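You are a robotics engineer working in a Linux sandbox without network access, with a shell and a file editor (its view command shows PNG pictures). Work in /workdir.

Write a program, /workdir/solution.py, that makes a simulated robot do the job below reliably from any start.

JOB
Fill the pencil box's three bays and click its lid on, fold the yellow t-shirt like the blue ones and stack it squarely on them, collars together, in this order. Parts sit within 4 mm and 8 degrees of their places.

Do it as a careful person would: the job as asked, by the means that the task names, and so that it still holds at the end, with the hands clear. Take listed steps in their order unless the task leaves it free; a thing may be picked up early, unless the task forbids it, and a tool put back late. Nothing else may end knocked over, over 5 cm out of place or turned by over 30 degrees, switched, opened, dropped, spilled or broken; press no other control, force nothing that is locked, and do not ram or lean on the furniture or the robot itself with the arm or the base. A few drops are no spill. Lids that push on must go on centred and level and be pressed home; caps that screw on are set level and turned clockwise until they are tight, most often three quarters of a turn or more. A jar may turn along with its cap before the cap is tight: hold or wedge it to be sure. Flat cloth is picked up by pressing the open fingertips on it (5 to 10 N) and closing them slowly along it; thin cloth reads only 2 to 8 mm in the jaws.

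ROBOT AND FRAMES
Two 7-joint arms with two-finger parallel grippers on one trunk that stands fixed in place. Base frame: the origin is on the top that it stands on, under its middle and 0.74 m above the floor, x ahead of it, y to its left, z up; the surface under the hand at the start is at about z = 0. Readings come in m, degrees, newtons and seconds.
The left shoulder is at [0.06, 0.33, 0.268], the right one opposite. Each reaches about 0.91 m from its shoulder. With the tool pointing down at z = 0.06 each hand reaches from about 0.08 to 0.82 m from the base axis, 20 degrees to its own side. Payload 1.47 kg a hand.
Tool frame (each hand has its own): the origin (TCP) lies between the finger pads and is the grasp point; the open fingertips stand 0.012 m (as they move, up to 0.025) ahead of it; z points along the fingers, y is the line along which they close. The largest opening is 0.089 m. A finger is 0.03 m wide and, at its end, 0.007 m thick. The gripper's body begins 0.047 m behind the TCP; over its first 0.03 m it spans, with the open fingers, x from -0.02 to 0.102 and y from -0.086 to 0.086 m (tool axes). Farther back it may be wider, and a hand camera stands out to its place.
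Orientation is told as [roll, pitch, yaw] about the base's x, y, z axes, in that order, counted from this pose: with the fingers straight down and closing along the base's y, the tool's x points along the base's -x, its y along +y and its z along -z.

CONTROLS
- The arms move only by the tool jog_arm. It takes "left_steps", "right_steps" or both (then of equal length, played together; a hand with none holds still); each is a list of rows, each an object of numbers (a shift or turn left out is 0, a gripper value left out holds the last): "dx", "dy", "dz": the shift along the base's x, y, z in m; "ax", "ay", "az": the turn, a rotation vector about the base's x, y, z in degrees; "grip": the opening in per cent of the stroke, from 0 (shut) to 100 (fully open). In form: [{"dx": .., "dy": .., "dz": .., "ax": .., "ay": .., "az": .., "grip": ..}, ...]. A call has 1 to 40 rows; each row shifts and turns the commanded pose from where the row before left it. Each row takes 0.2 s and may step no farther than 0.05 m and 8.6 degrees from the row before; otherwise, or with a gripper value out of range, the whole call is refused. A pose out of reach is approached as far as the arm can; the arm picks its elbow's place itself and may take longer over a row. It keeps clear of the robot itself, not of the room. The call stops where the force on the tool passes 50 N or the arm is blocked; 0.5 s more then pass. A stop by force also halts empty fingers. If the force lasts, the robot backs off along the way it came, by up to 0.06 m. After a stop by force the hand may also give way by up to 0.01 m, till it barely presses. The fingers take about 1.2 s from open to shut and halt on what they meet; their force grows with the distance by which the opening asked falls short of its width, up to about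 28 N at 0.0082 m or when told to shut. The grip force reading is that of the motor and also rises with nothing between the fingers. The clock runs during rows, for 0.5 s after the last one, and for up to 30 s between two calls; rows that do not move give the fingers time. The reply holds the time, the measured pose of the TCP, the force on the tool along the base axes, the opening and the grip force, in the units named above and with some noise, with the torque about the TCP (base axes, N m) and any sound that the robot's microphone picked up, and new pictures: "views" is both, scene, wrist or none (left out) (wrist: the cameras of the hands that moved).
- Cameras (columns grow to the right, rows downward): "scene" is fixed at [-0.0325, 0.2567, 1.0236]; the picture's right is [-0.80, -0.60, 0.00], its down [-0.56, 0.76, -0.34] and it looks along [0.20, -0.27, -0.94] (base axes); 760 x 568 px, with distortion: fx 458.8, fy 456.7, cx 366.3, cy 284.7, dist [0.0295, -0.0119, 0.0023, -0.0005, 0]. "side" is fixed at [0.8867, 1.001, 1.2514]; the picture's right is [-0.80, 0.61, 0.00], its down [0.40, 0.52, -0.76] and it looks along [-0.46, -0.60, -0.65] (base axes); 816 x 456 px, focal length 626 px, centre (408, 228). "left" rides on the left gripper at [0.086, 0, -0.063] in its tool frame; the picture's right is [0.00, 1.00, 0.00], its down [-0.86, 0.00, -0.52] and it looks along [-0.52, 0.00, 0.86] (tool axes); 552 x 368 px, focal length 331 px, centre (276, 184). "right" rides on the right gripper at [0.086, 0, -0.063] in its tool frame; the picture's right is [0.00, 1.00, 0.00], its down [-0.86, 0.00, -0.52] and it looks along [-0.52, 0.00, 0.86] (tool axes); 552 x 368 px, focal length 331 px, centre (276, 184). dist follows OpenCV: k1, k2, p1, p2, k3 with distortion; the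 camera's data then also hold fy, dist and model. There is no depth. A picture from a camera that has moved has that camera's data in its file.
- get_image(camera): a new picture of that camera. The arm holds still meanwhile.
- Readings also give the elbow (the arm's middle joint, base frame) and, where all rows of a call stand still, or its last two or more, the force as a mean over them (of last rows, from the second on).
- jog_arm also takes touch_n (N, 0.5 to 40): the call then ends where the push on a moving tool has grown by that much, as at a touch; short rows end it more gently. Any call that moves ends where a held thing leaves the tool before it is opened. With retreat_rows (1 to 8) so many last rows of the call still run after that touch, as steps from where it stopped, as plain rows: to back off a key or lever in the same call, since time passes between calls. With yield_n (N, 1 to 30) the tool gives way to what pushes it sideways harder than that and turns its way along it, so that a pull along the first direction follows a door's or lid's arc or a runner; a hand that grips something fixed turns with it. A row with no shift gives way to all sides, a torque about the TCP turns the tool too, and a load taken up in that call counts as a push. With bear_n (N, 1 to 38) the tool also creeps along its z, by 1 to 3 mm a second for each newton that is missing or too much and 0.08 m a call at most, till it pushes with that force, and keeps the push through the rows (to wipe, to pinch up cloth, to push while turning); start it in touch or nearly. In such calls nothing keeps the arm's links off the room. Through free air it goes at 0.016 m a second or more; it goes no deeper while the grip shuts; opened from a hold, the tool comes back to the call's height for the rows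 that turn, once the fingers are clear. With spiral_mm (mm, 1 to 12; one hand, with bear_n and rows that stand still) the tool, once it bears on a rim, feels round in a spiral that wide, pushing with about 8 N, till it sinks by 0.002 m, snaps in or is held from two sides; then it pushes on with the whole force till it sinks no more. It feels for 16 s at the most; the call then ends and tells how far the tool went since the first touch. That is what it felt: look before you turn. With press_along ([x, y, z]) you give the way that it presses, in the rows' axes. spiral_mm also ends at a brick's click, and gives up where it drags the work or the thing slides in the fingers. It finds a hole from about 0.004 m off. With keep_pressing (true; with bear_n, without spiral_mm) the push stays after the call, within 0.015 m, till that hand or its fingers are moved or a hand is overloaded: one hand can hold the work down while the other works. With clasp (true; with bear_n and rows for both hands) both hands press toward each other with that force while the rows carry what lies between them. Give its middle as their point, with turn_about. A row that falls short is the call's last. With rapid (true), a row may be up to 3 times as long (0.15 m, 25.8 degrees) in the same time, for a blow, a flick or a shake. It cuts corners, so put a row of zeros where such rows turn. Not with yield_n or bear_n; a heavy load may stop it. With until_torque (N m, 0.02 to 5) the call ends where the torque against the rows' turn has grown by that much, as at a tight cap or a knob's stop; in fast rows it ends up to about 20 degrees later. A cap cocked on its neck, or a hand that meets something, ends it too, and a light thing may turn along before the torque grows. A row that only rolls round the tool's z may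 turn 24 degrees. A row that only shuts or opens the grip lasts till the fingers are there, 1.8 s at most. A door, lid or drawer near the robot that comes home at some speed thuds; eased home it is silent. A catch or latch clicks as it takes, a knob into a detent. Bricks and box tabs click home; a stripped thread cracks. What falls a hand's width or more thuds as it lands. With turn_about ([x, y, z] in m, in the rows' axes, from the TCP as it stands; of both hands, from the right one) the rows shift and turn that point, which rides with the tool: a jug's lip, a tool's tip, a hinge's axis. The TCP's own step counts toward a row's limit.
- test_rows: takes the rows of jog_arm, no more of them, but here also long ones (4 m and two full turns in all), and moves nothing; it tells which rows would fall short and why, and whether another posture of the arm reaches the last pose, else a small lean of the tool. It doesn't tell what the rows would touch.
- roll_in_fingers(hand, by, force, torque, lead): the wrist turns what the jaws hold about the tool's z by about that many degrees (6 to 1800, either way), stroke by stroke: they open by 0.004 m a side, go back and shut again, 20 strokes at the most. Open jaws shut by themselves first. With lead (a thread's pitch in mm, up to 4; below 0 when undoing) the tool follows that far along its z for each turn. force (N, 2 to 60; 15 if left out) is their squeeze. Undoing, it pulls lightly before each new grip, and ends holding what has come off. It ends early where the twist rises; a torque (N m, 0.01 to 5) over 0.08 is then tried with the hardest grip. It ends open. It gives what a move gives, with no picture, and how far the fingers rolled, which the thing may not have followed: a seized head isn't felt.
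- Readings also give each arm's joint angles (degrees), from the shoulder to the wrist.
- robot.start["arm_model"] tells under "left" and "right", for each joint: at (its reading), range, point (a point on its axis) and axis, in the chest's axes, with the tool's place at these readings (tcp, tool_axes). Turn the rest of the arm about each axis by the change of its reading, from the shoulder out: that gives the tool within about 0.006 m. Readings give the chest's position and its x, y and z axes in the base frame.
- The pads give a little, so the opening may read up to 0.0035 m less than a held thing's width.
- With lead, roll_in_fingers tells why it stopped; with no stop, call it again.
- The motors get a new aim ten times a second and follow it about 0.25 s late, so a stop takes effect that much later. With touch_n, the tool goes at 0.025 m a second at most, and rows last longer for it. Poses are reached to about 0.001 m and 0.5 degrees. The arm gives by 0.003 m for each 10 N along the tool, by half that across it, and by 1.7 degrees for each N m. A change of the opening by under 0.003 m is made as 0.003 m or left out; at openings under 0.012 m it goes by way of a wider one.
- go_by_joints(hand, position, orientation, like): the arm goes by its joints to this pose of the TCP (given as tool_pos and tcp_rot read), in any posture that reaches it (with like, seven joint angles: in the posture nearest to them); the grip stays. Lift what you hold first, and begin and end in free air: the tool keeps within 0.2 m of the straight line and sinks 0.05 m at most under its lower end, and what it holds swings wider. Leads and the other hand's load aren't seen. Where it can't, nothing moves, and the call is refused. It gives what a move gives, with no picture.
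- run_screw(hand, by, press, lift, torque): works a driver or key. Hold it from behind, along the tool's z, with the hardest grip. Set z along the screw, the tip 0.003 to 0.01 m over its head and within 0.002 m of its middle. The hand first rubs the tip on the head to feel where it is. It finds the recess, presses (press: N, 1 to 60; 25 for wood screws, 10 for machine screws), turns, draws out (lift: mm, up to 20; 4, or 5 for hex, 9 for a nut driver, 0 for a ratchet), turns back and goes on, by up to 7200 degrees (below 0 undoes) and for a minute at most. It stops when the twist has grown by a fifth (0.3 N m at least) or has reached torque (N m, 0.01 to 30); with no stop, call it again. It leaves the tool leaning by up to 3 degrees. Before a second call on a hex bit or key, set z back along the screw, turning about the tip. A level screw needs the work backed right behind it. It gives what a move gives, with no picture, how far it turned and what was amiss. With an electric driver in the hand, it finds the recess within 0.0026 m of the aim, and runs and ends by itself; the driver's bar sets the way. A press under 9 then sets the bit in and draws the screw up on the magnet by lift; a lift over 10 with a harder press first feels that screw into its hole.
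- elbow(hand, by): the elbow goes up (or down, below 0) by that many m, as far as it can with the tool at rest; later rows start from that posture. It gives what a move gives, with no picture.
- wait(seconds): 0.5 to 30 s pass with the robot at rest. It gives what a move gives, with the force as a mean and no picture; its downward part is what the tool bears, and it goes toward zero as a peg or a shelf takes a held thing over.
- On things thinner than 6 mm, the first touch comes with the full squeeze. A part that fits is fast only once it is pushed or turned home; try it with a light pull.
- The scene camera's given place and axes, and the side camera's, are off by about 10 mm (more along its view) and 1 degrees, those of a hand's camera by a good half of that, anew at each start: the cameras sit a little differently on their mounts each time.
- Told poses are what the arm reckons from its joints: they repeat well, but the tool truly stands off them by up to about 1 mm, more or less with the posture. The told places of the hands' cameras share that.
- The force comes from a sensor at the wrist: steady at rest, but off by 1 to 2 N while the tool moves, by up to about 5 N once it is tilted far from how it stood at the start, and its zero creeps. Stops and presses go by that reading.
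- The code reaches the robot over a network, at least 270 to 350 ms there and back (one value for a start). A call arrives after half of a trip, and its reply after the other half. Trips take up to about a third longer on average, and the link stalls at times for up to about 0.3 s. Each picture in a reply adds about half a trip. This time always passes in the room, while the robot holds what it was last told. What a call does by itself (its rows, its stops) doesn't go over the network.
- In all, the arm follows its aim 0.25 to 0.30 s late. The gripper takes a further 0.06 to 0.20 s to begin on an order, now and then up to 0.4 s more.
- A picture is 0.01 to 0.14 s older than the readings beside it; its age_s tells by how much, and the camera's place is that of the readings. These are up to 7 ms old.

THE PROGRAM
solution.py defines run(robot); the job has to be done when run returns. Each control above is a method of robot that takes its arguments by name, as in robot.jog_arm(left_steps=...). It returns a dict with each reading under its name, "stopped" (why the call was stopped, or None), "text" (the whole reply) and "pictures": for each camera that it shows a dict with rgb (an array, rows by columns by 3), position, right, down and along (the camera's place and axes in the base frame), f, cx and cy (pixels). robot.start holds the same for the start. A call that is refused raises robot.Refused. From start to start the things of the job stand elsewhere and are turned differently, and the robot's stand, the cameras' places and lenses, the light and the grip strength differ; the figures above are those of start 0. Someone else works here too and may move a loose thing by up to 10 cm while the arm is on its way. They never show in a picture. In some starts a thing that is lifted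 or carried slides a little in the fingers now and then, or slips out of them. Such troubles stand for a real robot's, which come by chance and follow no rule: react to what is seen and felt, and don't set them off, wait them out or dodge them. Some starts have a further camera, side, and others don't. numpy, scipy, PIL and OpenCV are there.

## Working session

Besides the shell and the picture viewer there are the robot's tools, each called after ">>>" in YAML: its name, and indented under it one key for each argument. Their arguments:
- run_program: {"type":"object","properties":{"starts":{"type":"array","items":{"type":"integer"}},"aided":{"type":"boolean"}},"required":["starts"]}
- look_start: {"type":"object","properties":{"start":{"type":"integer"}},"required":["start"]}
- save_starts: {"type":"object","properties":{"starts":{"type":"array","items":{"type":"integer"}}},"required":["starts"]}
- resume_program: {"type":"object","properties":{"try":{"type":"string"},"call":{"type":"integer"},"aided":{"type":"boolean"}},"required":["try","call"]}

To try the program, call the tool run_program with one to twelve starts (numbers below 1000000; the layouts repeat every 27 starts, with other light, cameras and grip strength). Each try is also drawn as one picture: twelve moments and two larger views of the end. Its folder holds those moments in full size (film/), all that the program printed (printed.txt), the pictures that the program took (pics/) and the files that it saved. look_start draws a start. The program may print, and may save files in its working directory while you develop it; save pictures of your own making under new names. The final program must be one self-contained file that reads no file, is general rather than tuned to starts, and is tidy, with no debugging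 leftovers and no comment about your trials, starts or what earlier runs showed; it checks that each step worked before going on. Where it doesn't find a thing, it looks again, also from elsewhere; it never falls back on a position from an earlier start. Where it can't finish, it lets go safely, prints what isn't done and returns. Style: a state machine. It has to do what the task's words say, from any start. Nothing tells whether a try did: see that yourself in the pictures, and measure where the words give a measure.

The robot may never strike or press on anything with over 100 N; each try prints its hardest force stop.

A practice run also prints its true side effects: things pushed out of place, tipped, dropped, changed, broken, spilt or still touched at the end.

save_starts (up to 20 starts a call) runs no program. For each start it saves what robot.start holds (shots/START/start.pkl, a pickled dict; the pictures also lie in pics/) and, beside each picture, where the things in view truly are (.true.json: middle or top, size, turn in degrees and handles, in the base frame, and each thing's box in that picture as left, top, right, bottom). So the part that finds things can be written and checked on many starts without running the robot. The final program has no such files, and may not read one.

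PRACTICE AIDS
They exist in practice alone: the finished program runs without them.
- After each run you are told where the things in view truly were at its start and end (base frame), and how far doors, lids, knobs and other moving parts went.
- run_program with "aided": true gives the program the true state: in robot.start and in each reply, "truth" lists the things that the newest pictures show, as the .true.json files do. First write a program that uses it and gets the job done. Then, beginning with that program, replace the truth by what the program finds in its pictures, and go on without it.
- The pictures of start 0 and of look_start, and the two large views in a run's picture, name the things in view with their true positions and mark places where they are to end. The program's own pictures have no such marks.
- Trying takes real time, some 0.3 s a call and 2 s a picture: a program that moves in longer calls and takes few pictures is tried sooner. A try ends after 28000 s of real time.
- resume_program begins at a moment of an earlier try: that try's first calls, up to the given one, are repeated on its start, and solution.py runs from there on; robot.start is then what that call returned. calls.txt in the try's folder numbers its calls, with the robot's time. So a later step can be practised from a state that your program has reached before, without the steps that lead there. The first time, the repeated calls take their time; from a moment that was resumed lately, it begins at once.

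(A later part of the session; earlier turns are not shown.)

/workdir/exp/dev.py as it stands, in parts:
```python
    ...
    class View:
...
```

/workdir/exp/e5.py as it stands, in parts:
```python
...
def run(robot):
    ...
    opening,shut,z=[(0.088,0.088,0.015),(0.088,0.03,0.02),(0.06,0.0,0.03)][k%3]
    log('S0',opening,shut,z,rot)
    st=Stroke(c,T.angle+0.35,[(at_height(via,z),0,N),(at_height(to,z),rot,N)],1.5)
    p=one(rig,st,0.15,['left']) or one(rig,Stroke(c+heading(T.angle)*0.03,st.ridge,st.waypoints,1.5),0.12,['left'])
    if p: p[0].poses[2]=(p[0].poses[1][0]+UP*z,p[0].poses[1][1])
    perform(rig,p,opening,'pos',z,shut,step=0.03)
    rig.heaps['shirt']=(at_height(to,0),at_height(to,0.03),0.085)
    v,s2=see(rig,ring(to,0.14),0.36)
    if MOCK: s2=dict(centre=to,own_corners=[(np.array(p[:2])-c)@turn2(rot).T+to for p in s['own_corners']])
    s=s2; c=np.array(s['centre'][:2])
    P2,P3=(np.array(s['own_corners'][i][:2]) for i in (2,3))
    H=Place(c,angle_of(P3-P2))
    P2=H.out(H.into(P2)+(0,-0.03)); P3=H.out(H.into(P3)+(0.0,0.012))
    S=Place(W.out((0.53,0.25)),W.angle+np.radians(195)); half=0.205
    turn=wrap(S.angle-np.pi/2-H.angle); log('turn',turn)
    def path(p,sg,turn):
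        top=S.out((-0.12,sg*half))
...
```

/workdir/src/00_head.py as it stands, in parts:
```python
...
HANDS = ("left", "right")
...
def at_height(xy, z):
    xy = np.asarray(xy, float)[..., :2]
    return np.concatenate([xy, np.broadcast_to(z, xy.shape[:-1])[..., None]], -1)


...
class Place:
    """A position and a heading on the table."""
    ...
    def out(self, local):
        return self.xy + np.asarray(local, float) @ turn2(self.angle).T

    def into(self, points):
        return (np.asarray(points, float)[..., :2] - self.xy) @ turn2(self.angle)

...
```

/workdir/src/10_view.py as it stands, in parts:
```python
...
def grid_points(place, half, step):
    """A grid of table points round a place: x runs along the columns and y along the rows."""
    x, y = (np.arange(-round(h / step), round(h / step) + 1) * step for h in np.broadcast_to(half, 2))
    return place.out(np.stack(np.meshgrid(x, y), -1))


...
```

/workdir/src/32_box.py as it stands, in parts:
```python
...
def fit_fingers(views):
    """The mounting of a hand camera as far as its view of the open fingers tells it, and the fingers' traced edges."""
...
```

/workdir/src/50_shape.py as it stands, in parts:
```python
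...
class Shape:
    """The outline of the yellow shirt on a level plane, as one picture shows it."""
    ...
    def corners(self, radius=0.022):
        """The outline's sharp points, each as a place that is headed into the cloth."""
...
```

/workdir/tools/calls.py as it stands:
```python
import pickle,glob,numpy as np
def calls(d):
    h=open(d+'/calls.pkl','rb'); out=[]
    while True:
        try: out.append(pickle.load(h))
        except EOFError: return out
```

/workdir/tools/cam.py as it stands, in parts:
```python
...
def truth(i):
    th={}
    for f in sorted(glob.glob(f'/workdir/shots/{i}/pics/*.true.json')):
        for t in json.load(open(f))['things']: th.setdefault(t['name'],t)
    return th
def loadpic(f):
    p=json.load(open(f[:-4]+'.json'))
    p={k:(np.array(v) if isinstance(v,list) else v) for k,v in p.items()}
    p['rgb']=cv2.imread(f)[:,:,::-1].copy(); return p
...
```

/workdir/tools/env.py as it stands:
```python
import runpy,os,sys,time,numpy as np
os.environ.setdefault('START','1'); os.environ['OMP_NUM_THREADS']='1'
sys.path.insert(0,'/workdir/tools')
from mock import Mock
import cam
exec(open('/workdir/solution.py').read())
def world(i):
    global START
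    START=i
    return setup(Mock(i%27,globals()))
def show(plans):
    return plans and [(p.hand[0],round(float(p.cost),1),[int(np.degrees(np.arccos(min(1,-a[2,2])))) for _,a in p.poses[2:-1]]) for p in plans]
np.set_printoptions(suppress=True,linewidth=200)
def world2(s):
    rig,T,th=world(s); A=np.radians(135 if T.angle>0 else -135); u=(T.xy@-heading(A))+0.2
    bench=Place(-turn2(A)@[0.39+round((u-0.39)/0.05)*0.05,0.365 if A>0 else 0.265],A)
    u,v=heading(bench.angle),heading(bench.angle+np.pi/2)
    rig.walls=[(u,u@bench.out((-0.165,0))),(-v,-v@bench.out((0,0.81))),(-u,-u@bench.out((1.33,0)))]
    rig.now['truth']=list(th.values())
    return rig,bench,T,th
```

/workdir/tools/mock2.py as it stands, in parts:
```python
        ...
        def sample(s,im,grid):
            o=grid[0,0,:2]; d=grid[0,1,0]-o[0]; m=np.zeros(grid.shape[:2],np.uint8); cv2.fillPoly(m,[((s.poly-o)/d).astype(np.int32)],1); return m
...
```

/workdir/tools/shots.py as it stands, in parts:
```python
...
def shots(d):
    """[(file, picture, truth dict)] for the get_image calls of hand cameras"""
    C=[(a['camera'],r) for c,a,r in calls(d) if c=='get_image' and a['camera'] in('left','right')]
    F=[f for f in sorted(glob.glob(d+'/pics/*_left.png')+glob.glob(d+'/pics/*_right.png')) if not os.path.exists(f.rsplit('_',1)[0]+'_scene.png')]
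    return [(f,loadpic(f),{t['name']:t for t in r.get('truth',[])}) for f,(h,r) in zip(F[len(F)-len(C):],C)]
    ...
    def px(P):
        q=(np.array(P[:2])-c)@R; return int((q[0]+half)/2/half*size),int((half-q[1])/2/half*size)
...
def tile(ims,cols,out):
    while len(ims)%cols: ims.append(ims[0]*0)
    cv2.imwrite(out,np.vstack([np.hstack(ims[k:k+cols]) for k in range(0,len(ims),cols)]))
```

>>> run_program:
  starts: [1,2,4,7,5,6,0,3,12,13,26,8]
  aided: true

```text
start 1: the program ran to its end; ended at 138 s after 62 calls; force stops 4, the hardest at 57 N; side effects: none; picture: runs/018_start1/film.png
truly, at the start (base frame, m): pencil box middle [0.292, 0.092, 0.007], turned 159.0 degrees; flat highlighter middle [0.244, -0.025, 0.014], turned 135.0 degrees; small glue stick middle [0.234, -0.085, 0.016], turned 135.0 degrees; school eraser middle [0.393, -0.113, 0.008], turned -132.0 degrees; pencil box lid middle [0.166, -0.102, 0.019], turned 135.0 degrees; yellow t-shirt middle [-0.073, 0.165, 0.032], its own corners (two of the hem, then the upper outer ends) [[-0.01, 0.213, 0.001], [-0.065, 0.166, 0.001], [-0.169, 0.219, 0.001], [0.015, 0.132, 0.001]], the middle of its top edge [-0.155, 0.137, 0.005], 21% lying open; school things board middle [0.202, -0.067, 0.006], turned 135.0 degrees
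truly, at the end (base frame, m): pencil box middle [0.292, 0.092, 0.007], turned 159.0 degrees; flat highlighter middle [0.244, -0.025, 0.014], turned 135.0 degrees; small glue stick middle [0.234, -0.085, 0.016], turned 135.0 degrees; school eraser middle [0.393, -0.113, 0.008], turned -132.0 degrees; pencil box lid middle [0.166, -0.102, 0.019], turned 135.0 degrees; yellow t-shirt middle [-0.369, 0.179, 0.016], its own corners (two of the hem, then the upper outer ends) [[-0.549, 0.181, 0.009], [-0.409, 0.403, 0.02], [-0.35, 0.074, 0.047], [-0.401, 0.051, 0.014]], the middle of its top edge [-0.314, 0.116, 0.02], 46% lying open; folded t-shirt middle [-0.278, 0.524, 0.037], turned 137.0 degrees; folded t-shirt middle [-0.282, 0.513, 0.016], turned 135.0 degrees; shirt board middle [-0.278, 0.517, 0.003], turned 136.0 degrees

start 2: the program ran to its end; ended at 136 s after 69 calls; force stops 5, the hardest at 70 N; side effects: school tee is still touched; picture: runs/018_start2/film.png
truly, at the start (base frame, m): pencil box middle [0.315, 0.091, 0.007], turned 128.0 degrees; flat highlighter middle [0.246, -0.029, 0.014], turned 133.0 degrees; small glue stick middle [0.234, -0.088, 0.016], turned 133.0 degrees; school eraser middle [0.186, 0.107, 0.008], turned -40.0 degrees; pencil box lid middle [0.166, -0.104, 0.019], turned 133.0 degrees; yellow t-shirt middle [-0.058, 0.177, 0.032], its own corners (two of the hem, then the upper outer ends) [[-0.001, 0.233, 0.001], [-0.05, 0.179, 0.001], [-0.16, 0.218, 0.001], [0.034, 0.156, 0.001]], the middle of its top edge [-0.136, 0.139, 0.005], 21% lying open; school things board middle [0.203, -0.07, 0.006], turned 133.0 degrees
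truly, at the end (base frame, m): pencil box middle [0.315, 0.091, 0.007], turned 128.0 degrees; flat highlighter middle [0.246, -0.029, 0.014], turned 133.0 degrees; small glue stick middle [0.234, -0.088, 0.016], turned 133.0 degrees; school eraser middle [0.186, 0.107, 0.008], turned -40.0 degrees; pencil box lid middle [0.166, -0.104, 0.019], turned 133.0 degrees; yellow t-shirt middle [-0.306, 0.152, 0.043], its own corners (two of the hem, then the upper outer ends) [[-0.468, 0.257, 0.049], [-0.369, 0.348, 0.047], [-0.241, 0.216, 0.006], [-0.4, 0.073, 0.007]], the middle of its top edge [-0.196, 0.048, 0.002], 45% lying open; folded t-shirt middle [-0.281, 0.514, 0.037], turned 132.0 degrees; folded t-shirt middle [-0.288, 0.507, 0.016], turned 129.0 degrees; shirt board middle [-0.281, 0.507, 0.003], turned 130.0 degrees

start 4: the program ran to its end; ended at 147 s after 64 calls; force stops 3, the hardest at 89 N; side effects: school tee is still touched; pressed on the robot itself with the arm or base; picture: runs/018_start4/film.png
truly, at the start (base frame, m): pencil box middle [0.295, 0.096, 0.007], turned 136.0 degrees; flat highlighter middle [0.244, -0.025, 0.014], turned 135.0 degrees; small glue stick middle [0.234, -0.085, 0.016], turned 135.0 degrees; school eraser middle [0.335, -0.057, 0.011], turned -130.0 degrees; pencil box lid middle [0.166, -0.103, 0.019], turned 135.0 degrees; yellow t-shirt middle [-0.043, 0.179, 0.032], its own corners (two of the hem, then the upper outer ends) [[0.013, 0.235, 0.001], [-0.035, 0.181, 0.001], [-0.145, 0.22, 0.001], [0.049, 0.158, 0.001]], the middle of its top edge [-0.121, 0.141, 0.005], 21% lying open; school things board middle [0.202, -0.067, 0.006], turned 135.0 degrees
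truly, at the end (base frame, m): pencil box middle [0.295, 0.096, 0.007], turned 136.0 degrees; flat highlighter middle [0.244, -0.025, 0.014], turned 135.0 degrees; small glue stick middle [0.234, -0.085, 0.016], turned 135.0 degrees; school eraser middle [0.335, -0.057, 0.011], turned -130.0 degrees; pencil box lid middle [0.166, -0.103, 0.019], turned 135.0 degrees; yellow t-shirt middle [-0.292, 0.281, 0.023], its own corners (two of the hem, then the upper outer ends) [[-0.469, 0.133, 0.013], [-0.422, 0.409, 0.003], [-0.246, 0.337, 0.086], [-0.242, 0.175, 0.032]], the middle of its top edge [-0.253, 0.292, 0.024], 46% lying open; folded t-shirt middle [-0.264, 0.553, 0.037], turned 130.0 degrees; folded t-shirt middle [-0.272, 0.547, 0.016], turned 128.0 degrees; shirt board middle [-0.265, 0.546, 0.003], turned 129.0 degrees

start 7: the program ran to its end; ended at 140 s after 70 calls; force stops 2, the hardest at 58 N; side effects: school tee is still touched; picture: runs/018_start7/film.png
truly, at the start (base frame, m): pencil box middle [0.327, 0.03, 0.007], turned 148.0 degrees; flat highlighter middle [0.247, -0.021, 0.014], turned 131.0 degrees; small glue stick middle [0.232, -0.08, 0.016], turned 131.0 degrees; school eraser middle [0.138, -0.196, 0.008], turned -161.0 degrees; pencil box lid middle [0.164, -0.093, 0.019], turned 131.0 degrees; yellow t-shirt middle [-0.112, 0.158, 0.032], its own corners (two of the hem, then the upper outer ends) [[-0.043, 0.198, 0.001], [-0.104, 0.158, 0.001], [-0.2, 0.225, 0.001], [-0.029, 0.114, 0.001]], the middle of its top edge [-0.197, 0.142, 0.005], 20% lying open; school things board middle [0.202, -0.06, 0.006], turned 131.0 degrees
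truly, at the end (base frame, m): pencil box middle [0.327, 0.03, 0.007], turned 148.0 degrees; flat highlighter middle [0.247, -0.021, 0.014], turned 131.0 degrees; small glue stick middle [0.232, -0.08, 0.016], turned 131.0 degrees; school eraser middle [0.138, -0.196, 0.008], turned -161.0 degrees; pencil box lid middle [0.164, -0.093, 0.019], turned 131.0 degrees; yellow t-shirt middle [-0.336, 0.153, 0.046], its own corners (two of the hem, then the upper outer ends) [[-0.521, 0.192, 0.116], [-0.494, 0.311, 0.057], [-0.268, 0.281, 0.014], [-0.356, 0.035, 0.005]], the middle of its top edge [-0.226, 0.09, 0.004], 49% lying open; folded t-shirt middle [-0.277, 0.513, 0.037], turned 131.0 degrees; folded t-shirt middle [-0.284, 0.506, 0.016], turned 129.0 degrees; shirt board middle [-0.278, 0.506, 0.003], turned 130.0 degrees

start 5: the program ran to its end; ended at 126 s after 61 calls; force stops 3, the hardest at 58 N; side effects: none; picture: runs/018_start5/film.png
truly, at the start (base frame, m): pencil box middle [0.331, 0.006, 0.007], turned 127.0 degrees; flat highlighter middle [0.281, -0.071, 0.014], turned 130.0 degrees; small glue stick middle [0.265, -0.13, 0.016], turned 130.0 degrees; school eraser middle [0.477, -0.009, 0.008], turned 132.0 degrees; pencil box lid middle [0.197, -0.142, 0.019], turned 130.0 degrees; yellow t-shirt middle [-0.071, 0.142, 0.032], its own corners (two of the hem, then the upper outer ends) [[-0.004, 0.185, 0.001], [-0.063, 0.143, 0.001], [-0.162, 0.204, 0.001], [0.015, 0.102, 0.001]], the middle of its top edge [-0.155, 0.121, 0.005], 20% lying open; school things board middle [0.235, -0.109, 0.006], turned 130.0 degrees
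truly, at the end (base frame, m): pencil box middle [0.331, 0.006, 0.007], turned 127.0 degrees; flat highlighter middle [0.281, -0.071, 0.014], turned 130.0 degrees; small glue stick middle [0.265, -0.13, 0.016], turned 130.0 degrees; school eraser middle [0.477, -0.009, 0.008], turned 132.0 degrees; pencil box lid middle [0.197, -0.142, 0.019], turned 130.0 degrees; yellow t-shirt middle [-0.329, 0.219, 0.01], its own corners (two of the hem, then the upper outer ends) [[-0.565, 0.177, 0.009], [-0.423, 0.401, 0.002], [-0.131, 0.309, 0.009], [-0.378, 0.03, 0.019]], the middle of its top edge [-0.241, 0.207, 0.032], 63% lying open; folded t-shirt middle [-0.259, 0.492, 0.037], turned 134.0 degrees; folded t-shirt middle [-0.265, 0.483, 0.016], turned 132.0 degrees; shirt board middle [-0.26, 0.485, 0.003], turned 133.0 degrees

start 6: the program ran to its end; ended at 145 s after 73 calls; force stops 0; side effects: none; picture: runs/018_start6/film.png
truly, at the start (base frame, m): pencil box middle [0.326, 0.038, 0.007], turned 130.0 degrees; flat highlighter middle [0.15, 0.045, 0.008], turned -108.0 degrees; small glue stick middle [0.269, -0.12, 0.016], turned 135.0 degrees; school eraser middle [0.343, -0.112, 0.014], turned -114.0 degrees; pencil box lid middle [0.202, -0.138, 0.019], turned 135.0 degrees; yellow t-shirt middle [-0.004, 0.153, 0.032], its own corners (two of the hem, then the upper outer ends) [[0.059, 0.202, 0.001], [0.004, 0.154, 0.001], [-0.101, 0.204, 0.001], [0.086, 0.122, 0.001]], the middle of its top edge [-0.085, 0.123, 0.005], 20% lying open; school things board middle [0.237, -0.102, 0.006], turned 135.0 degrees
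truly, at the end (base frame, m): pencil box middle [0.326, 0.038, 0.007], turned 130.0 degrees; flat highlighter middle [0.15, 0.045, 0.008], turned -108.0 degrees; small glue stick middle [0.269, -0.12, 0.016], turned 135.0 degrees; school eraser middle [0.343, -0.112, 0.014], turned -114.0 degrees; pencil box lid middle [0.202, -0.138, 0.019], turned 135.0 degrees; yellow t-shirt middle [-0.28, 0.096, 0.01], its own corners (two of the hem, then the upper outer ends) [[-0.39, 0.214, 0.007], [-0.353, 0.244, 0.013], [-0.114, 0.21, 0.003], [-0.417, -0.058, 0.024]], the middle of its top edge [-0.177, -0.01, 0.013], 59% lying open; folded t-shirt middle [-0.235, 0.499, 0.037], turned 123.0 degrees; folded t-shirt middle [-0.243, 0.493, 0.016], turned 120.0 degrees; shirt board middle [-0.237, 0.492, 0.003], turned 122.0 degrees

start 0: the program ran to its end; ended at 124 s after 54 calls; force stops 1, the hardest at 61 N; side effects: none; picture: runs/018_start0/film.png
truly, at the start (base frame, m): pencil box middle [0.347, -0.022, 0.007], turned 134.0 degrees; flat highlighter middle [0.23, -0.311, 0.008], turned -16.0 degrees; small glue stick middle [0.304, -0.155, 0.016], turned 135.0 degrees; school eraser middle [0.422, -0.204, 0.008], turned 176.0 degrees; pencil box lid middle [0.237, -0.173, 0.019], turned 135.0 degrees; yellow t-shirt middle [0.015, 0.129, 0.032], its own corners (two of the hem, then the upper outer ends) [[0.068, 0.188, 0.001], [0.022, 0.131, 0.001], [-0.089, 0.164, 0.001], [0.108, 0.113, 0.001]], the middle of its top edge [-0.061, 0.086, 0.005], 20% lying open; school things board middle [0.272, -0.138, 0.006], turned 135.0 degrees
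truly, at the end (base frame, m): pencil box middle [0.347, -0.022, 0.007], turned 134.0 degrees; flat highlighter middle [0.23, -0.311, 0.008], turned -16.0 degrees; small glue stick middle [0.304, -0.155, 0.016], turned 135.0 degrees; school eraser middle [0.422, -0.204, 0.008], turned 176.0 degrees; pencil box lid middle [0.237, -0.173, 0.019], turned 135.0 degrees; yellow t-shirt middle [-0.243, 0.071, 0.016], its own corners (two of the hem, then the upper outer ends) [[-0.315, 0.077, 0.058], [-0.256, 0.043, 0.055], [-0.174, 0.217, 0.004], [-0.391, -0.054, 0.019]], the middle of its top edge [-0.173, 0.059, 0.012], 39% lying open; folded t-shirt middle [-0.211, 0.47, 0.037], turned 140.0 degrees; folded t-shirt middle [-0.214, 0.456, 0.016], turned 137.0 degrees; shirt board middle [-0.211, 0.463, 0.003], turned 139.0 degrees

start 3: the program ran to its end; ended at 138 s after 67 calls; force stops 0; side effects: none; picture: runs/018_start3/film.png
truly, at the start (base frame, m): pencil box middle [0.405, 0.004, 0.007], turned 144.0 degrees; flat highlighter middle [0.315, -0.085, 0.014], turned 138.0 degrees; small glue stick middle [0.307, -0.146, 0.016], turned 138.0 degrees; school eraser middle [0.216, -0.301, 0.008], turned -61.0 degrees; pencil box lid middle [0.241, -0.167, 0.019], turned 138.0 degrees; yellow t-shirt middle [0.05, 0.131, 0.032], its own corners (two of the hem, then the upper outer ends) [[0.11, 0.182, 0.001], [0.057, 0.132, 0.001], [-0.049, 0.18, 0.001], [0.14, 0.102, 0.001]], the middle of its top edge [-0.031, 0.099, 0.005], 21% lying open; school things board middle [0.274, -0.13, 0.006], turned 138.0 degrees
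truly, at the end (base frame, m): pencil box middle [0.405, 0.004, 0.007], turned 144.0 degrees; flat highlighter middle [0.315, -0.085, 0.014], turned 138.0 degrees; small glue stick middle [0.307, -0.146, 0.016], turned 138.0 degrees; school eraser middle [0.216, -0.301, 0.008], turned -61.0 degrees; pencil box lid middle [0.241, -0.167, 0.019], turned 138.0 degrees; yellow t-shirt middle [-0.27, 0.128, 0.014], its own corners (two of the hem, then the upper outer ends) [[-0.243, 0.225, 0.025], [-0.26, 0.244, 0.011], [-0.149, 0.192, 0.009], [-0.443, 0.066, 0.015]], the middle of its top edge [-0.201, 0.014, 0.005], 46% lying open; folded t-shirt middle [-0.199, 0.457, 0.037], turned 117.0 degrees; folded t-shirt middle [-0.204, 0.449, 0.016], turned 114.0 degrees; shirt board middle [-0.202, 0.451, 0.003], turned 116.0 degrees

start 12: the program ran to its end; ended at 169 s after 77 calls; force stops 0; side effects: none; picture: runs/018_start12/film.png
truly, at the start (base frame, m): pencil box middle [0.257, 0.474, 0.007], turned -124.0 degrees; flat highlighter middle [0.314, 0.384, 0.014], turned -140.0 degrees; small glue stick middle [0.373, 0.369, 0.016], turned -140.0 degrees; school eraser middle [0.117, 0.459, 0.008], turned -4.0 degrees; pencil box lid middle [0.385, 0.3, 0.019], turned -140.0 degrees; yellow t-shirt middle [0.143, 0.033, 0.032], its own corners (two of the hem, then the upper outer ends) [[0.103, 0.102, 0.001], [0.143, 0.041, 0.001], [0.079, -0.056, 0.001], [0.186, 0.118, 0.001]], the middle of its top edge [0.162, -0.052, 0.005], 20% lying open
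truly, at the end (base frame, m): pencil box middle [0.257, 0.474, 0.007], turned -124.0 degrees; flat highlighter middle [0.314, 0.384, 0.014], turned -140.0 degrees; small glue stick middle [0.373, 0.369, 0.016], turned -140.0 degrees; school eraser middle [0.117, 0.459, 0.008], turned -4.0 degrees; pencil box lid middle [0.385, 0.3, 0.019], turned -140.0 degrees; yellow t-shirt middle [0.409, -0.043, 0.008], its own corners (two of the hem, then the upper outer ends) [[0.466, 0.161, 0.004], [0.587, 0.054, 0.006], [0.511, -0.248, 0.011], [0.285, 0.054, 0.018]], the middle of its top edge [0.317, -0.163, 0.009], 67% lying open; folded t-shirt middle [-0.239, -0.137, 0.037], turned -117.0 degrees; folded t-shirt middle [-0.225, -0.136, 0.016], turned -120.0 degrees; shirt board middle [-0.232, -0.135, 0.003], turned -118.0 degrees

start 13: the program ran to its end; ended at 154 s after 73 calls; force stops 0; side effects: none; picture: runs/018_start13/film.png
truly, at the start (base frame, m): pencil box middle [0.199, 0.456, 0.007], turned -115.0 degrees; flat highlighter middle [0.308, 0.385, 0.014], turned -135.0 degrees; small glue stick middle [0.368, 0.375, 0.016], turned -135.0 degrees; school eraser middle [0.346, 0.17, 0.008], turned -163.0 degrees; pencil box lid middle [0.385, 0.308, 0.019], turned -135.0 degrees; yellow t-shirt middle [0.135, 0.065, 0.032], its own corners (two of the hem, then the upper outer ends) [[0.088, 0.13, 0.001], [0.134, 0.073, 0.001], [0.078, -0.029, 0.001], [0.17, 0.153, 0.001]], the middle of its top edge [0.161, -0.018, 0.005], 21% lying open; school things board middle [0.35, 0.343, 0.006], turned -135.0 degrees
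truly, at the end (base frame, m): pencil box middle [0.199, 0.456, 0.007], turned -115.0 degrees; flat highlighter middle [0.308, 0.385, 0.014], turned -135.0 degrees; small glue stick middle [0.368, 0.375, 0.016], turned -135.0 degrees; school eraser middle [0.391, 0.184, 0.008], turned -119.0 degrees; pencil box lid middle [0.385, 0.308, 0.019], turned -135.0 degrees; yellow t-shirt middle [0.24, 0.009, 0.015], its own corners (two of the hem, then the upper outer ends) [[0.313, 0.037, 0.012], [0.216, 0.082, 0.036], [0.371, -0.127, 0.016], [0.169, 0.152, 0.013]], the middle of its top edge [0.146, -0.073, 0.002], 45% lying open

start 26: the program ran to its end; ended at 150 s after 67 calls; force stops 0; side effects: none; picture: runs/018_start26/film.png
truly, at the start (base frame, m): pencil box middle [0.293, 0.501, 0.007], turned -150.0 degrees; flat highlighter middle [0.204, 0.523, 0.008], turned 40.0 degrees; small glue stick middle [0.438, 0.446, 0.016], turned -135.0 degrees; school eraser middle [0.6, 0.401, 0.008], turned 77.0 degrees; pencil box lid middle [0.456, 0.378, 0.019], turned -135.0 degrees; yellow t-shirt middle [0.208, 0.117, 0.032], its own corners (two of the hem, then the upper outer ends) [[0.156, 0.177, 0.001], [0.207, 0.125, 0.001], [0.159, 0.018, 0.001], [0.236, 0.207, 0.001]], the middle of its top edge [0.24, 0.036, 0.005], 20% lying open
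truly, at the end (base frame, m): pencil box middle [0.293, 0.501, 0.007], turned -150.0 degrees; flat highlighter middle [0.204, 0.523, 0.008], turned 40.0 degrees; small glue stick middle [0.438, 0.446, 0.016], turned -135.0 degrees; school eraser middle [0.6, 0.401, 0.008], turned 77.0 degrees; pencil box lid middle [0.456, 0.378, 0.019], turned -135.0 degrees; yellow t-shirt middle [0.334, 0.154, 0.006], its own corners (two of the hem, then the upper outer ends) [[0.542, 0.278, 0.002], [0.54, -0.003, 0.004], [0.325, 0.001, 0.007], [0.214, 0.363, 0.014]], the middle of its top edge [0.224, 0.189, 0.011], 77% lying open; folded t-shirt middle [-0.188, -0.07, 0.037], turned -134.0 degrees; folded t-shirt middle [-0.178, -0.074, 0.016], turned -136.0 degrees; shirt board middle [-0.181, -0.07, 0.003], turned -135.0 degrees

start 8: the program ran to its end; ended at 191 s after 84 calls; force stops 1, the hardest at 53 N; side effects: none; picture: runs/018_start8/film.png
truly, at the start (base frame, m): pencil box middle [0.372, -0.002, 0.007], turned 123.0 degrees; flat highlighter middle [0.31, -0.092, 0.014], turned 132.0 degrees; small glue stick middle [0.296, -0.151, 0.016], turned 132.0 degrees; school eraser middle [0.453, -0.139, 0.008], turned -69.0 degrees; pencil box lid middle [0.228, -0.165, 0.019], turned 132.0 degrees; yellow t-shirt middle [0.049, 0.165, 0.032], its own corners (two of the hem, then the upper outer ends) [[0.108, 0.219, 0.001], [0.057, 0.167, 0.001], [-0.051, 0.211, 0.001], [0.14, 0.14, 0.001]], the middle of its top edge [-0.03, 0.13, 0.005], 20% lying open; school things board middle [0.265, -0.132, 0.006], turned 132.0 degrees
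truly, at the end (base frame, m): pencil box middle [0.372, -0.002, 0.007], turned 123.0 degrees; flat highlighter middle [0.31, -0.092, 0.014], turned 132.0 degrees; small glue stick middle [0.296, -0.151, 0.016], turned 132.0 degrees; school eraser middle [0.453, -0.139, 0.008], turned -69.0 degrees; pencil box lid middle [0.228, -0.165, 0.019], turned 132.0 degrees; yellow t-shirt middle [-0.43, 0.067, 0.011], its own corners (two of the hem, then the upper outer ends) [[-0.58, 0.198, 0.01], [-0.392, 0.267, 0.008], [-0.323, 0.118, 0.014], [-0.546, -0.049, 0.007]], the middle of its top edge [-0.347, -0.029, 0.009], 56% lying open
```

```bash
cd /workdir; rm -f view/a.png view/b.png; SEL='slice(-4,None)' python3 tools/looks.py view/a.png 250 0.3 018 1 2 4 7 5 6;  SEL='slice(-5,None)' python3 tools/looks.py view/b.png 240 0.3 018 0 3 12 13 26 8; for s in 1 4 6; do echo == $s; sed -n '/FLAP/,$p' runs/018_start$s/log.txt | grep -v -E "shirt|go_by|get_image" | sed 's/real [0-9.]* ([0-9]*) //' | cut -c1-260 | head -16; done
```

```text
== 1
FLAP 0 [0.01934955 0.01034638] -3.928233889572667 fold 0.2960895211627764
PLANS [('l', 0.5, [12, 12, 12]), ('r', 2.1, [23, 23, 11])]
  #42 jog_arm t=102.1  ('l', [-0.4877, 0.2682, 0.0861], [-0.1, 0.1, 0.2], 0.0887) ('r', [-0.3772, 0.173, 0.0867], [0.0, 0.0, -0.2], 0.0887)  
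  #43 jog_arm t=103.5  ('l', [-0.4877, 0.2693, 0.0206], [-0.1, 0.1, 0.6], 0.0887) ('r', [-0.3768, 0.1732, 0.0218], [-0.1, -0.3, 0.3], 0.0887)  
  #44 jog_arm t=104.8  ('l', [-0.5014, 0.2814, 0.0191], [0.3, 0.4, 2.0], 0.0887) ('r', [-0.3909, 0.1842, 0.0202], [0.0, -1.1, 2.7], 0.0887)  
  #45 jog_arm t=106.0  ('l', [-0.5025, 0.2814, 0.0168], [1.0, 1.0, 7.8], 0.0899)  
  #46 jog_arm t=108.7  ('r', [-0.2195, 0.0359, 0.018], [-3.8, 3.1, 1.1], 0.0887)  
  #47 jog_arm t=110.1 stopped in row 3 (left hand): the held thing left the tool; the commanded pose is now the  ('l', [-0.5042, 0.2862, 0.0883], [0.0, 0.1, 0.5], 0.0887) ('r', [-0.2205, 0.0381, 0.0937], [-0.1, -0.1, -0.2], 0.0887)  
  #48 jog_arm t=111.3  ('l', [-0.5058, 0.2848, 0.1], [0.2, 0.0, -0.3], 0.0887) ('r', [-0.2231, 0.039, 0.1004], [-0.2, -0.3, 0.1], 0.0887)  
  #51 jog_arm t=117.1  ('r', [-0.3363, 0.0564, 0.4914], [-0.2, -0.1, 0.1], 0.0887)  
COLLAR [array([0.41562609, 0.05664966]), array([ 0.41802717, -0.0456965 ])] area 0.123876 cuffs [array([0.30026174, 0.23619232]), array([ 0.31970824, -0.19633061])]
FLAP 0 [0.01112405 0.00650612] -2.6443222832973787 fold 0.40181416124537794
PLANS [('l', 1.6, [23, 12, 23]), ('r', 1.0, [12, 12, 23])]
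  #56 jog_arm t=127.5  ('l', [-0.2172, 0.1409, 0.0873], [0.1, -0.1, 0.1], 0.0549) ('r', [-0.3121, 0.0247, 0.0859], [-0.2, -0.4, 0.1], 0.0549)  
  #57 jog_arm t=128.9  ('l', [-0.2162, 0.1411, 0.03], [0.3, -0.1, 0.3], 0.0549) ('r', [-0.3116, 0.0248, 0.0296], [-0.1, -0.2, 0.3], 0.0549)  
  #58 jog_arm t=131.5 stopped in row 9 (left hand): the force on the tool passed its limit at 54 N (the readings ('l', [-0.1938, 0.2161, 0.0357], [-11.0, -12.7, -1.8], 0.0564) ('r', [-0.3556, 0.0161, 0.027], [11.5, 13.6, 1.6], 0.0561)  
== 4
FLAP 2 [0.01048744 0.00174213] -2.426117561537963 fold 0.31147239308186564
PLANS [('l', 0.7, [0, 0, 0]), ('r', 2.1, [23, 23, 12])]
  #43 jog_arm t=102.9  ('l', [-0.5062, 0.2719, 0.0838], [0.3, 0.2, -0.4], 0.0884)  
  #44 jog_arm t=104.8  ('l', [-0.5058, 0.2723, 0.0838], [-0.1, 0.4, 0.0], 0.0884) ('r', [-0.3741, 0.165, 0.0872], [0.1, 0.5, 0.9], 0.0888)  
  #45 jog_arm t=106.2  ('l', [-0.5053, 0.2727, 0.018], [-0.8, 0.3, -0.3], 0.0884) ('r', [-0.3742, 0.1653, 0.0217], [-0.2, 0.6, 1.3], 0.0888)  
  #46 jog_arm t=107.5  ('l', [-0.5131, 0.2796, 0.0155], [0.2, 0.4, 1.4], 0.0888) ('r', [-0.3828, 0.1715, 0.0208], [0.0, 0.3, 2.1], 0.0888)  
  #47 jog_arm t=108.7  ('l', [-0.5148, 0.2797, 0.0146], [1.9, 0.1, 9.6], 0.0892)  
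  #48 jog_arm t=111.4  ('r', [-0.2179, 0.0367, 0.0173], [-1.4, 1.3, 3.2], 0.0888)  
  #49 jog_arm t=113.8  ('l', [-0.5107, 0.2788, 0.0913], [-0.3, 0.5, 0.0], 0.0884) ('r', [-0.2233, 0.0402, 0.0991], [-0.6, -0.3, 0.2], 0.0888)  
  #52 jog_arm t=121.2  ('r', [-0.3411, 0.052, 0.4912], [0.6, 0.3, 0.5], 0.0888)  
COLLAR [array([0.42544497, 0.06368658]), array([ 0.42967599, -0.04424093])] area 0.138519 cuffs [array([0.33081396, 0.24462158]), array([ 0.31861892, -0.22708944])]
FLAP 2 [0.00934493 0.00084056] -1.607910219541 fold 0.41338208024084605
PLANS [('l', 1.7, [23, 0, 12]), ('r', 1.0, [12, 12, 23])]
  #58 jog_arm t=133.2  ('l', [-0.2187, 0.1429, 0.0872], [-0.4, -0.1, 0.3], 0.0857) ('r', [-0.3119, 0.0256, 0.0856], [0.4, 0.0, 0.4], 0.0848)  
  #59 jog_arm t=135.0  ('l', [-0.2196, 0.1437, 0.0202], [-0.2, 0.0, 2.1], 0.0857) ('r', [-0.3121, 0.0243, 0.019], [0.0, 0.5, 1.0], 0.0848)  
  #60 jog_arm t=137.2 stopped in row 8 (left hand): the force on the tool passed its limit at 54 N (the readings ('l', [-0.2026, 0.2316, 0.034], [-13.3, -16.8, -1.1], 0.0861) ('r', [-0.368, 0.0059, 0.0185], [15.5, 19.7, 0.5], 0.0848)  
== 6
FLAP 5 [0.03968629 0.01337594] -4.084776817926001 fold 0.29913291007968495
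PLANS [('l', 0.3, [11, 11, 11]), ('r', 0.6, [0, 0, 11])]
  #43 jog_arm t=92.5  ('r', [-0.3067, 0.1171, 0.0843], [-0.2, -0.1, 0.0], 0.0352)  
  #46 jog_arm t=99.1  ('l', [-0.4692, 0.2589, 0.0861], [-0.2, -0.1, -0.2], 0.0888) ('r', [-0.3058, 0.1168, 0.0843], [-0.1, 0.1, -0.3], 0.0888)  
  #47 jog_arm t=101.0  ('l', [-0.4693, 0.2588, 0.0201], [-0.3, -0.1, 0.1], 0.0888) ('r', [-0.3068, 0.1173, 0.0192], [-0.2, 0.0, 1.5], 0.0888)  
  #48 jog_arm t=102.5  ('l', [-0.499, 0.284, 0.0171], [0.2, -0.2, 1.7], 0.0888) ('r', [-0.3356, 0.142, 0.0179], [0.3, -0.6, 3.0], 0.0888)  
  #49 jog_arm t=103.8  ('l', [-0.5007, 0.2842, 0.0163], [1.9, -0.2, 10.3], 0.0892)  
  #50 jog_arm t=106.1  ('r', [-0.2158, 0.0371, 0.0173], [-0.1, 0.1, 0.3], 0.0888)  
  #51 jog_arm t=107.8  ('l', [-0.501, 0.2877, 0.0946], [-0.3, -0.2, -0.1], 0.0888) ('r', [-0.2207, 0.0423, 0.1004], [-0.1, 0.1, 0.0], 0.0888)  
  #54 jog_arm t=115.0  ('r', [-0.3333, 0.0603, 0.4916], [0.1, -0.1, -0.1], 0.0888)  
COLLAR [array([0.36687491, 0.06012652]), array([ 0.35061448, -0.03239428])] area 0.11621925 cuffs [array([0.29897548, 0.2364066 ]), array([ 0.30236924, -0.23135507])]
FLAP 5 [0.00038689 0.01935964] -4.515198518635107 fold 0.3585885886841633
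PLANS [('l', 0.7, [12, 12, 12]), ('r', 0.8, [12, 12, 12])]
  #61 jog_arm t=122.7  ('r', [-0.3446, 0.1529, 0.0861], [-0.2, 0.1, -0.2], 0.0888)  
  #63 jog_arm t=128.3  ('l', [-0.4978, 0.2874, 0.0861], [-0.5, 0.0, -0.2], 0.0888) ('r', [-0.3447, 0.1529, 0.086], [0.0, 0.2, 0.1], 0.0888)  
  #64 jog_arm t=129.8  ('l', [-0.4965, 0.2864, 0.02], [-0.3, -0.3, 0.0], 0.0888) ('r', [-0.3455, 0.1524, 0.0209], [-0.1, 0.4, 0.1], 0.0888)  
```

View /workdir/view/a.png

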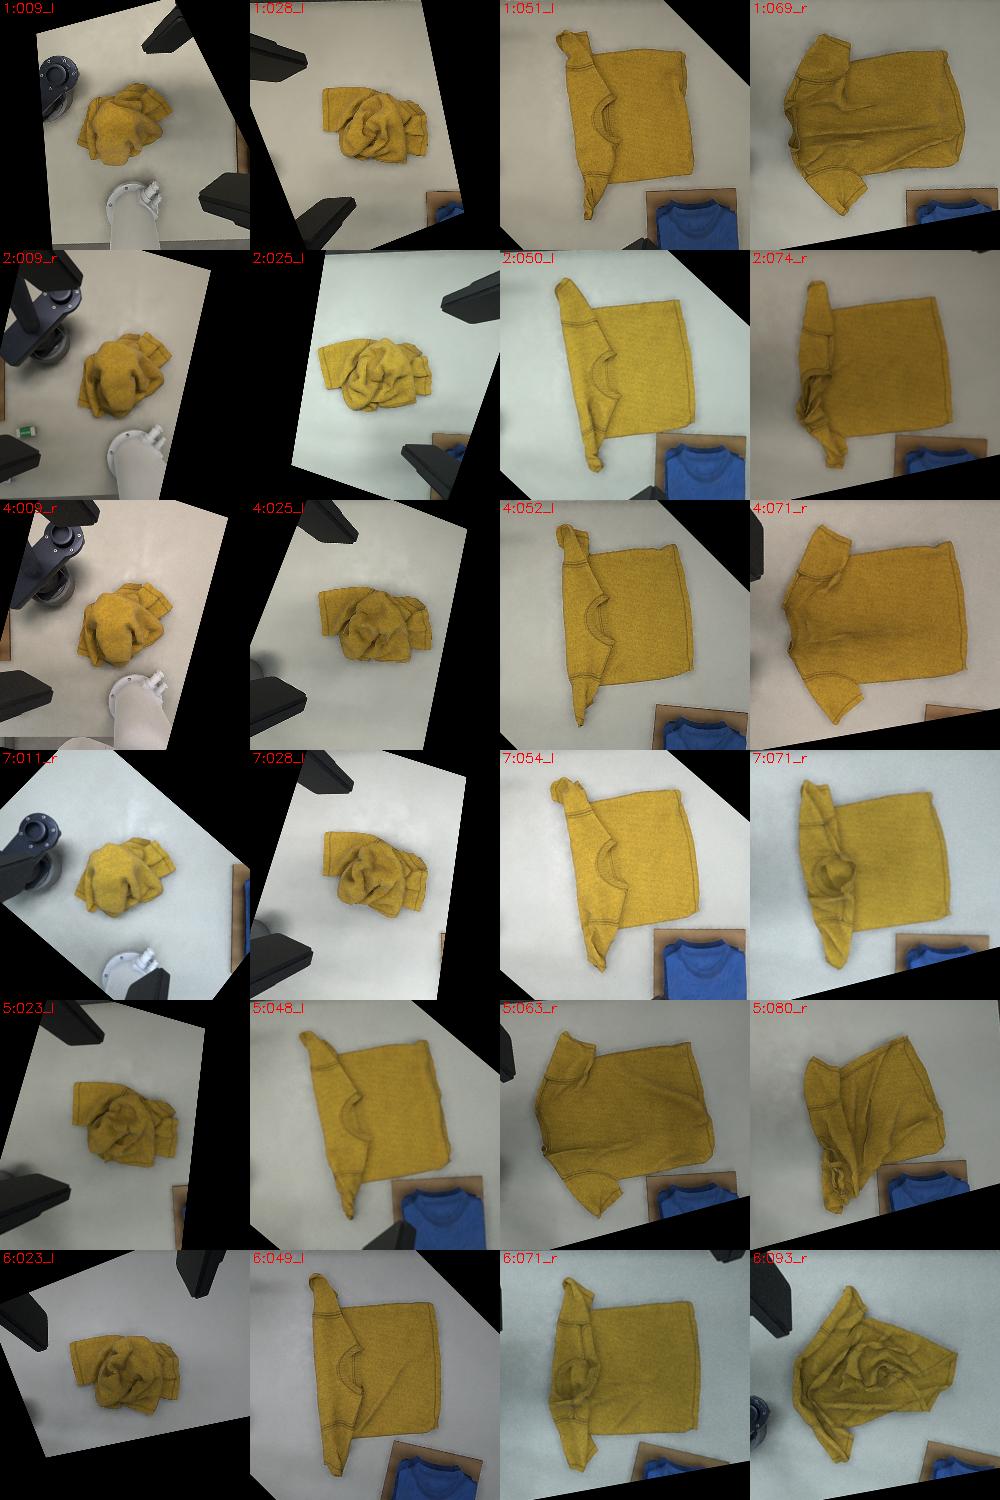

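View /workdir/view/b.png

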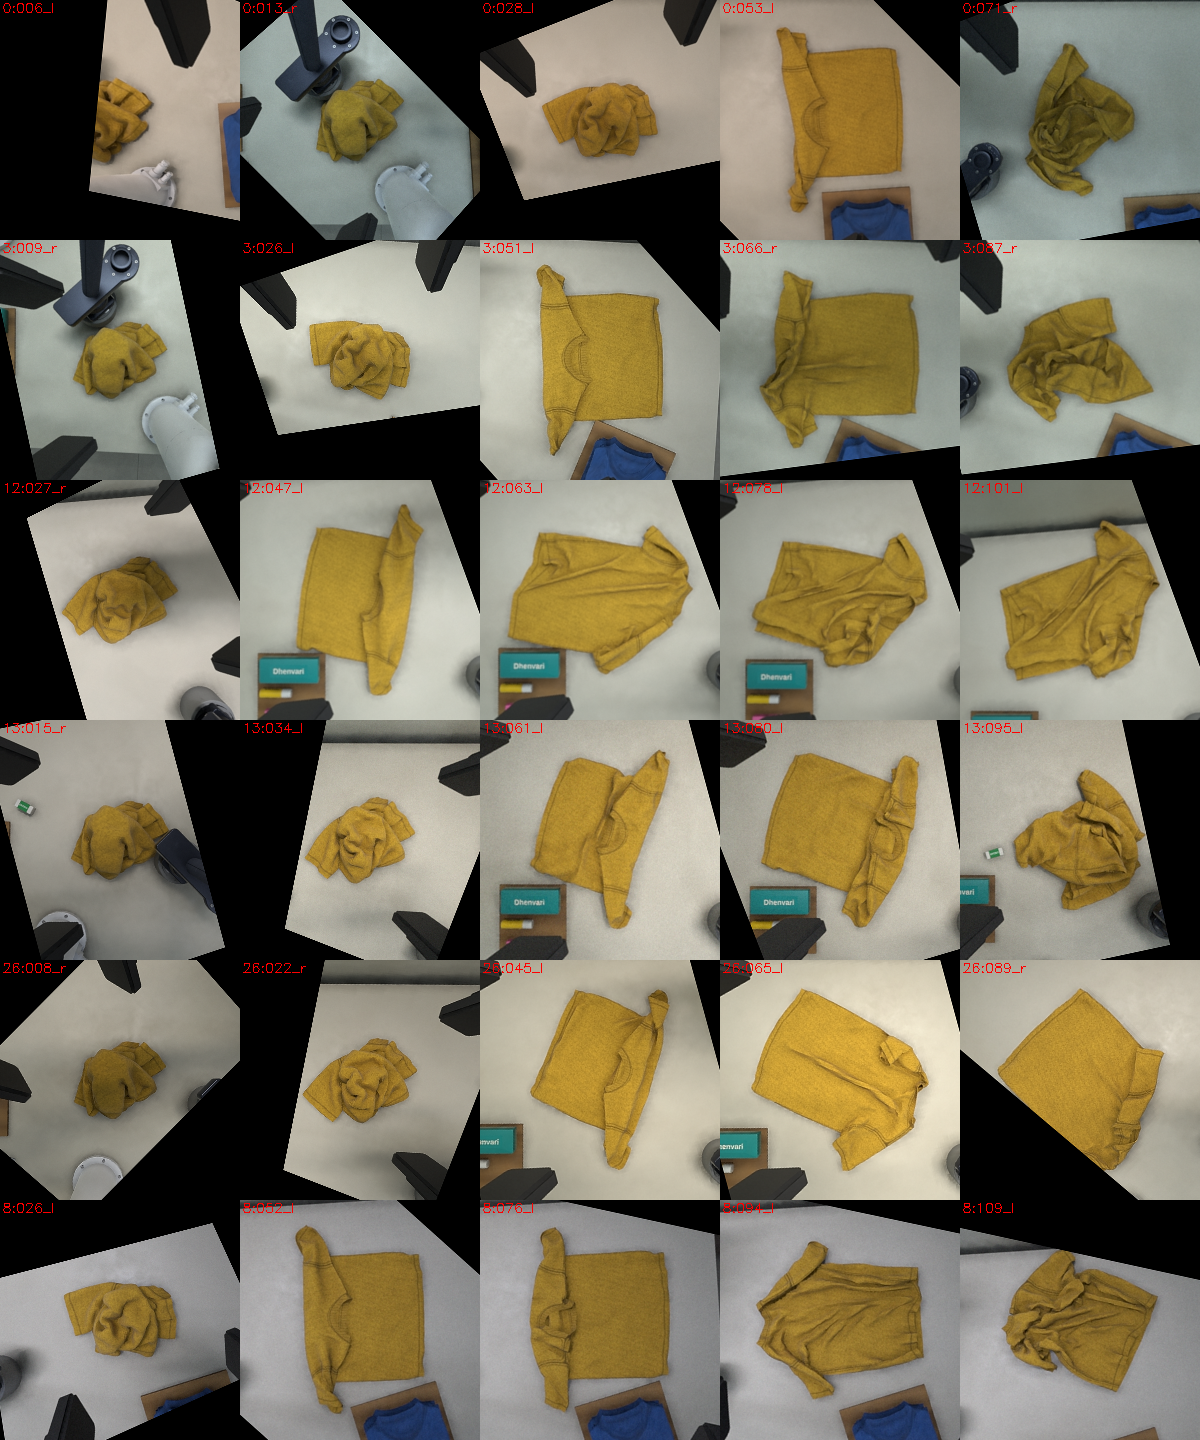

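```bash
cd /workdir; grep -c "force on the tool" runs/018*/log.txt | tr '\n' ' '; for s in 1 2 4 7 5 6 0 3 12 13 26 8; do sed -n '1,/FLAP/p' runs/018_start$s/log.txt | grep -E "stopped|SETBACK" | cut -c1-200 | sed "s/^/$s /"; done; cat > /tmp/v.py <<'E'
exec(open('/workdir/tools/env.py').read())
from shots import *
ims=[]
for d in sorted(glob.glob('runs/018*'))+sorted(glob.glob('runs/017*')):
    s=int(d.split('start')[1]); m={h:fit_fingers([View(loadpic(d+f'/pics/000_{h}.png'))])[0] for h in HANDS}
    S=[(f,p,t['yellow t-shirt']) for f,p,t in shots(d) if 'yellow t-shirt' in t]; c0=np.array(truth(s)['yellow t-shirt']['centre'])
    for f,p,y in [x for x in S if np.linalg.norm(x[2]['centre']-c0)>0.05][:1]:
        v=View(p,m['left' if 'left' in f else 'right']); c=np.array(y['centre'][:2]); sh=Shape(v,c); C=np.array(y['own_corners'])[:,:2]
        a=np.radians(-135 if s in(12,13,17,26) else 135); F=Place(c,a); g=grid_points(F,0.18,0.0015)[::-1]
        im=v.sample(v.rgb,at_height(g,0.004))[:,:,::-1].copy(); px=lambda q:tuple((F.into(q)*[1,-1]/0.0015+120).astype(int).tolist())
        for q in sh.corners(): cv2.line(im,px(q.xy),px(q.out((0.02,0))),(255,0,0),2)
        for k,q in enumerate(list(C)+[y['neck'][:2]]): cv2.circle(im,px(q),2,(0,0,255),-1); cv2.putText(im,str(k),px(q),0,.4,(0,0,255),1)
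        cv2.putText(im,d[5:],(2,12),0,.4,(0,0,0),1); ims.append(im)
tile(ims,5,'view/a.png')
E
rm -f view/a.png; python3 /tmp/v.py
```

```text
runs/018_start0/log.txt:1 runs/018_start1/log.txt:5 runs/018_start12/log.txt:0 runs/018_start13/log.txt:0 runs/018_start2/log.txt:6 runs/018_start26/log.txt:0 runs/018_start3/log.txt:0 runs/018_start4/log.txt:3 runs/018_start5/log.txt:3 runs/018_start6/log.txt:0 runs/018_start7/log.txt:3 runs/018_start8/log.txt:1 
```

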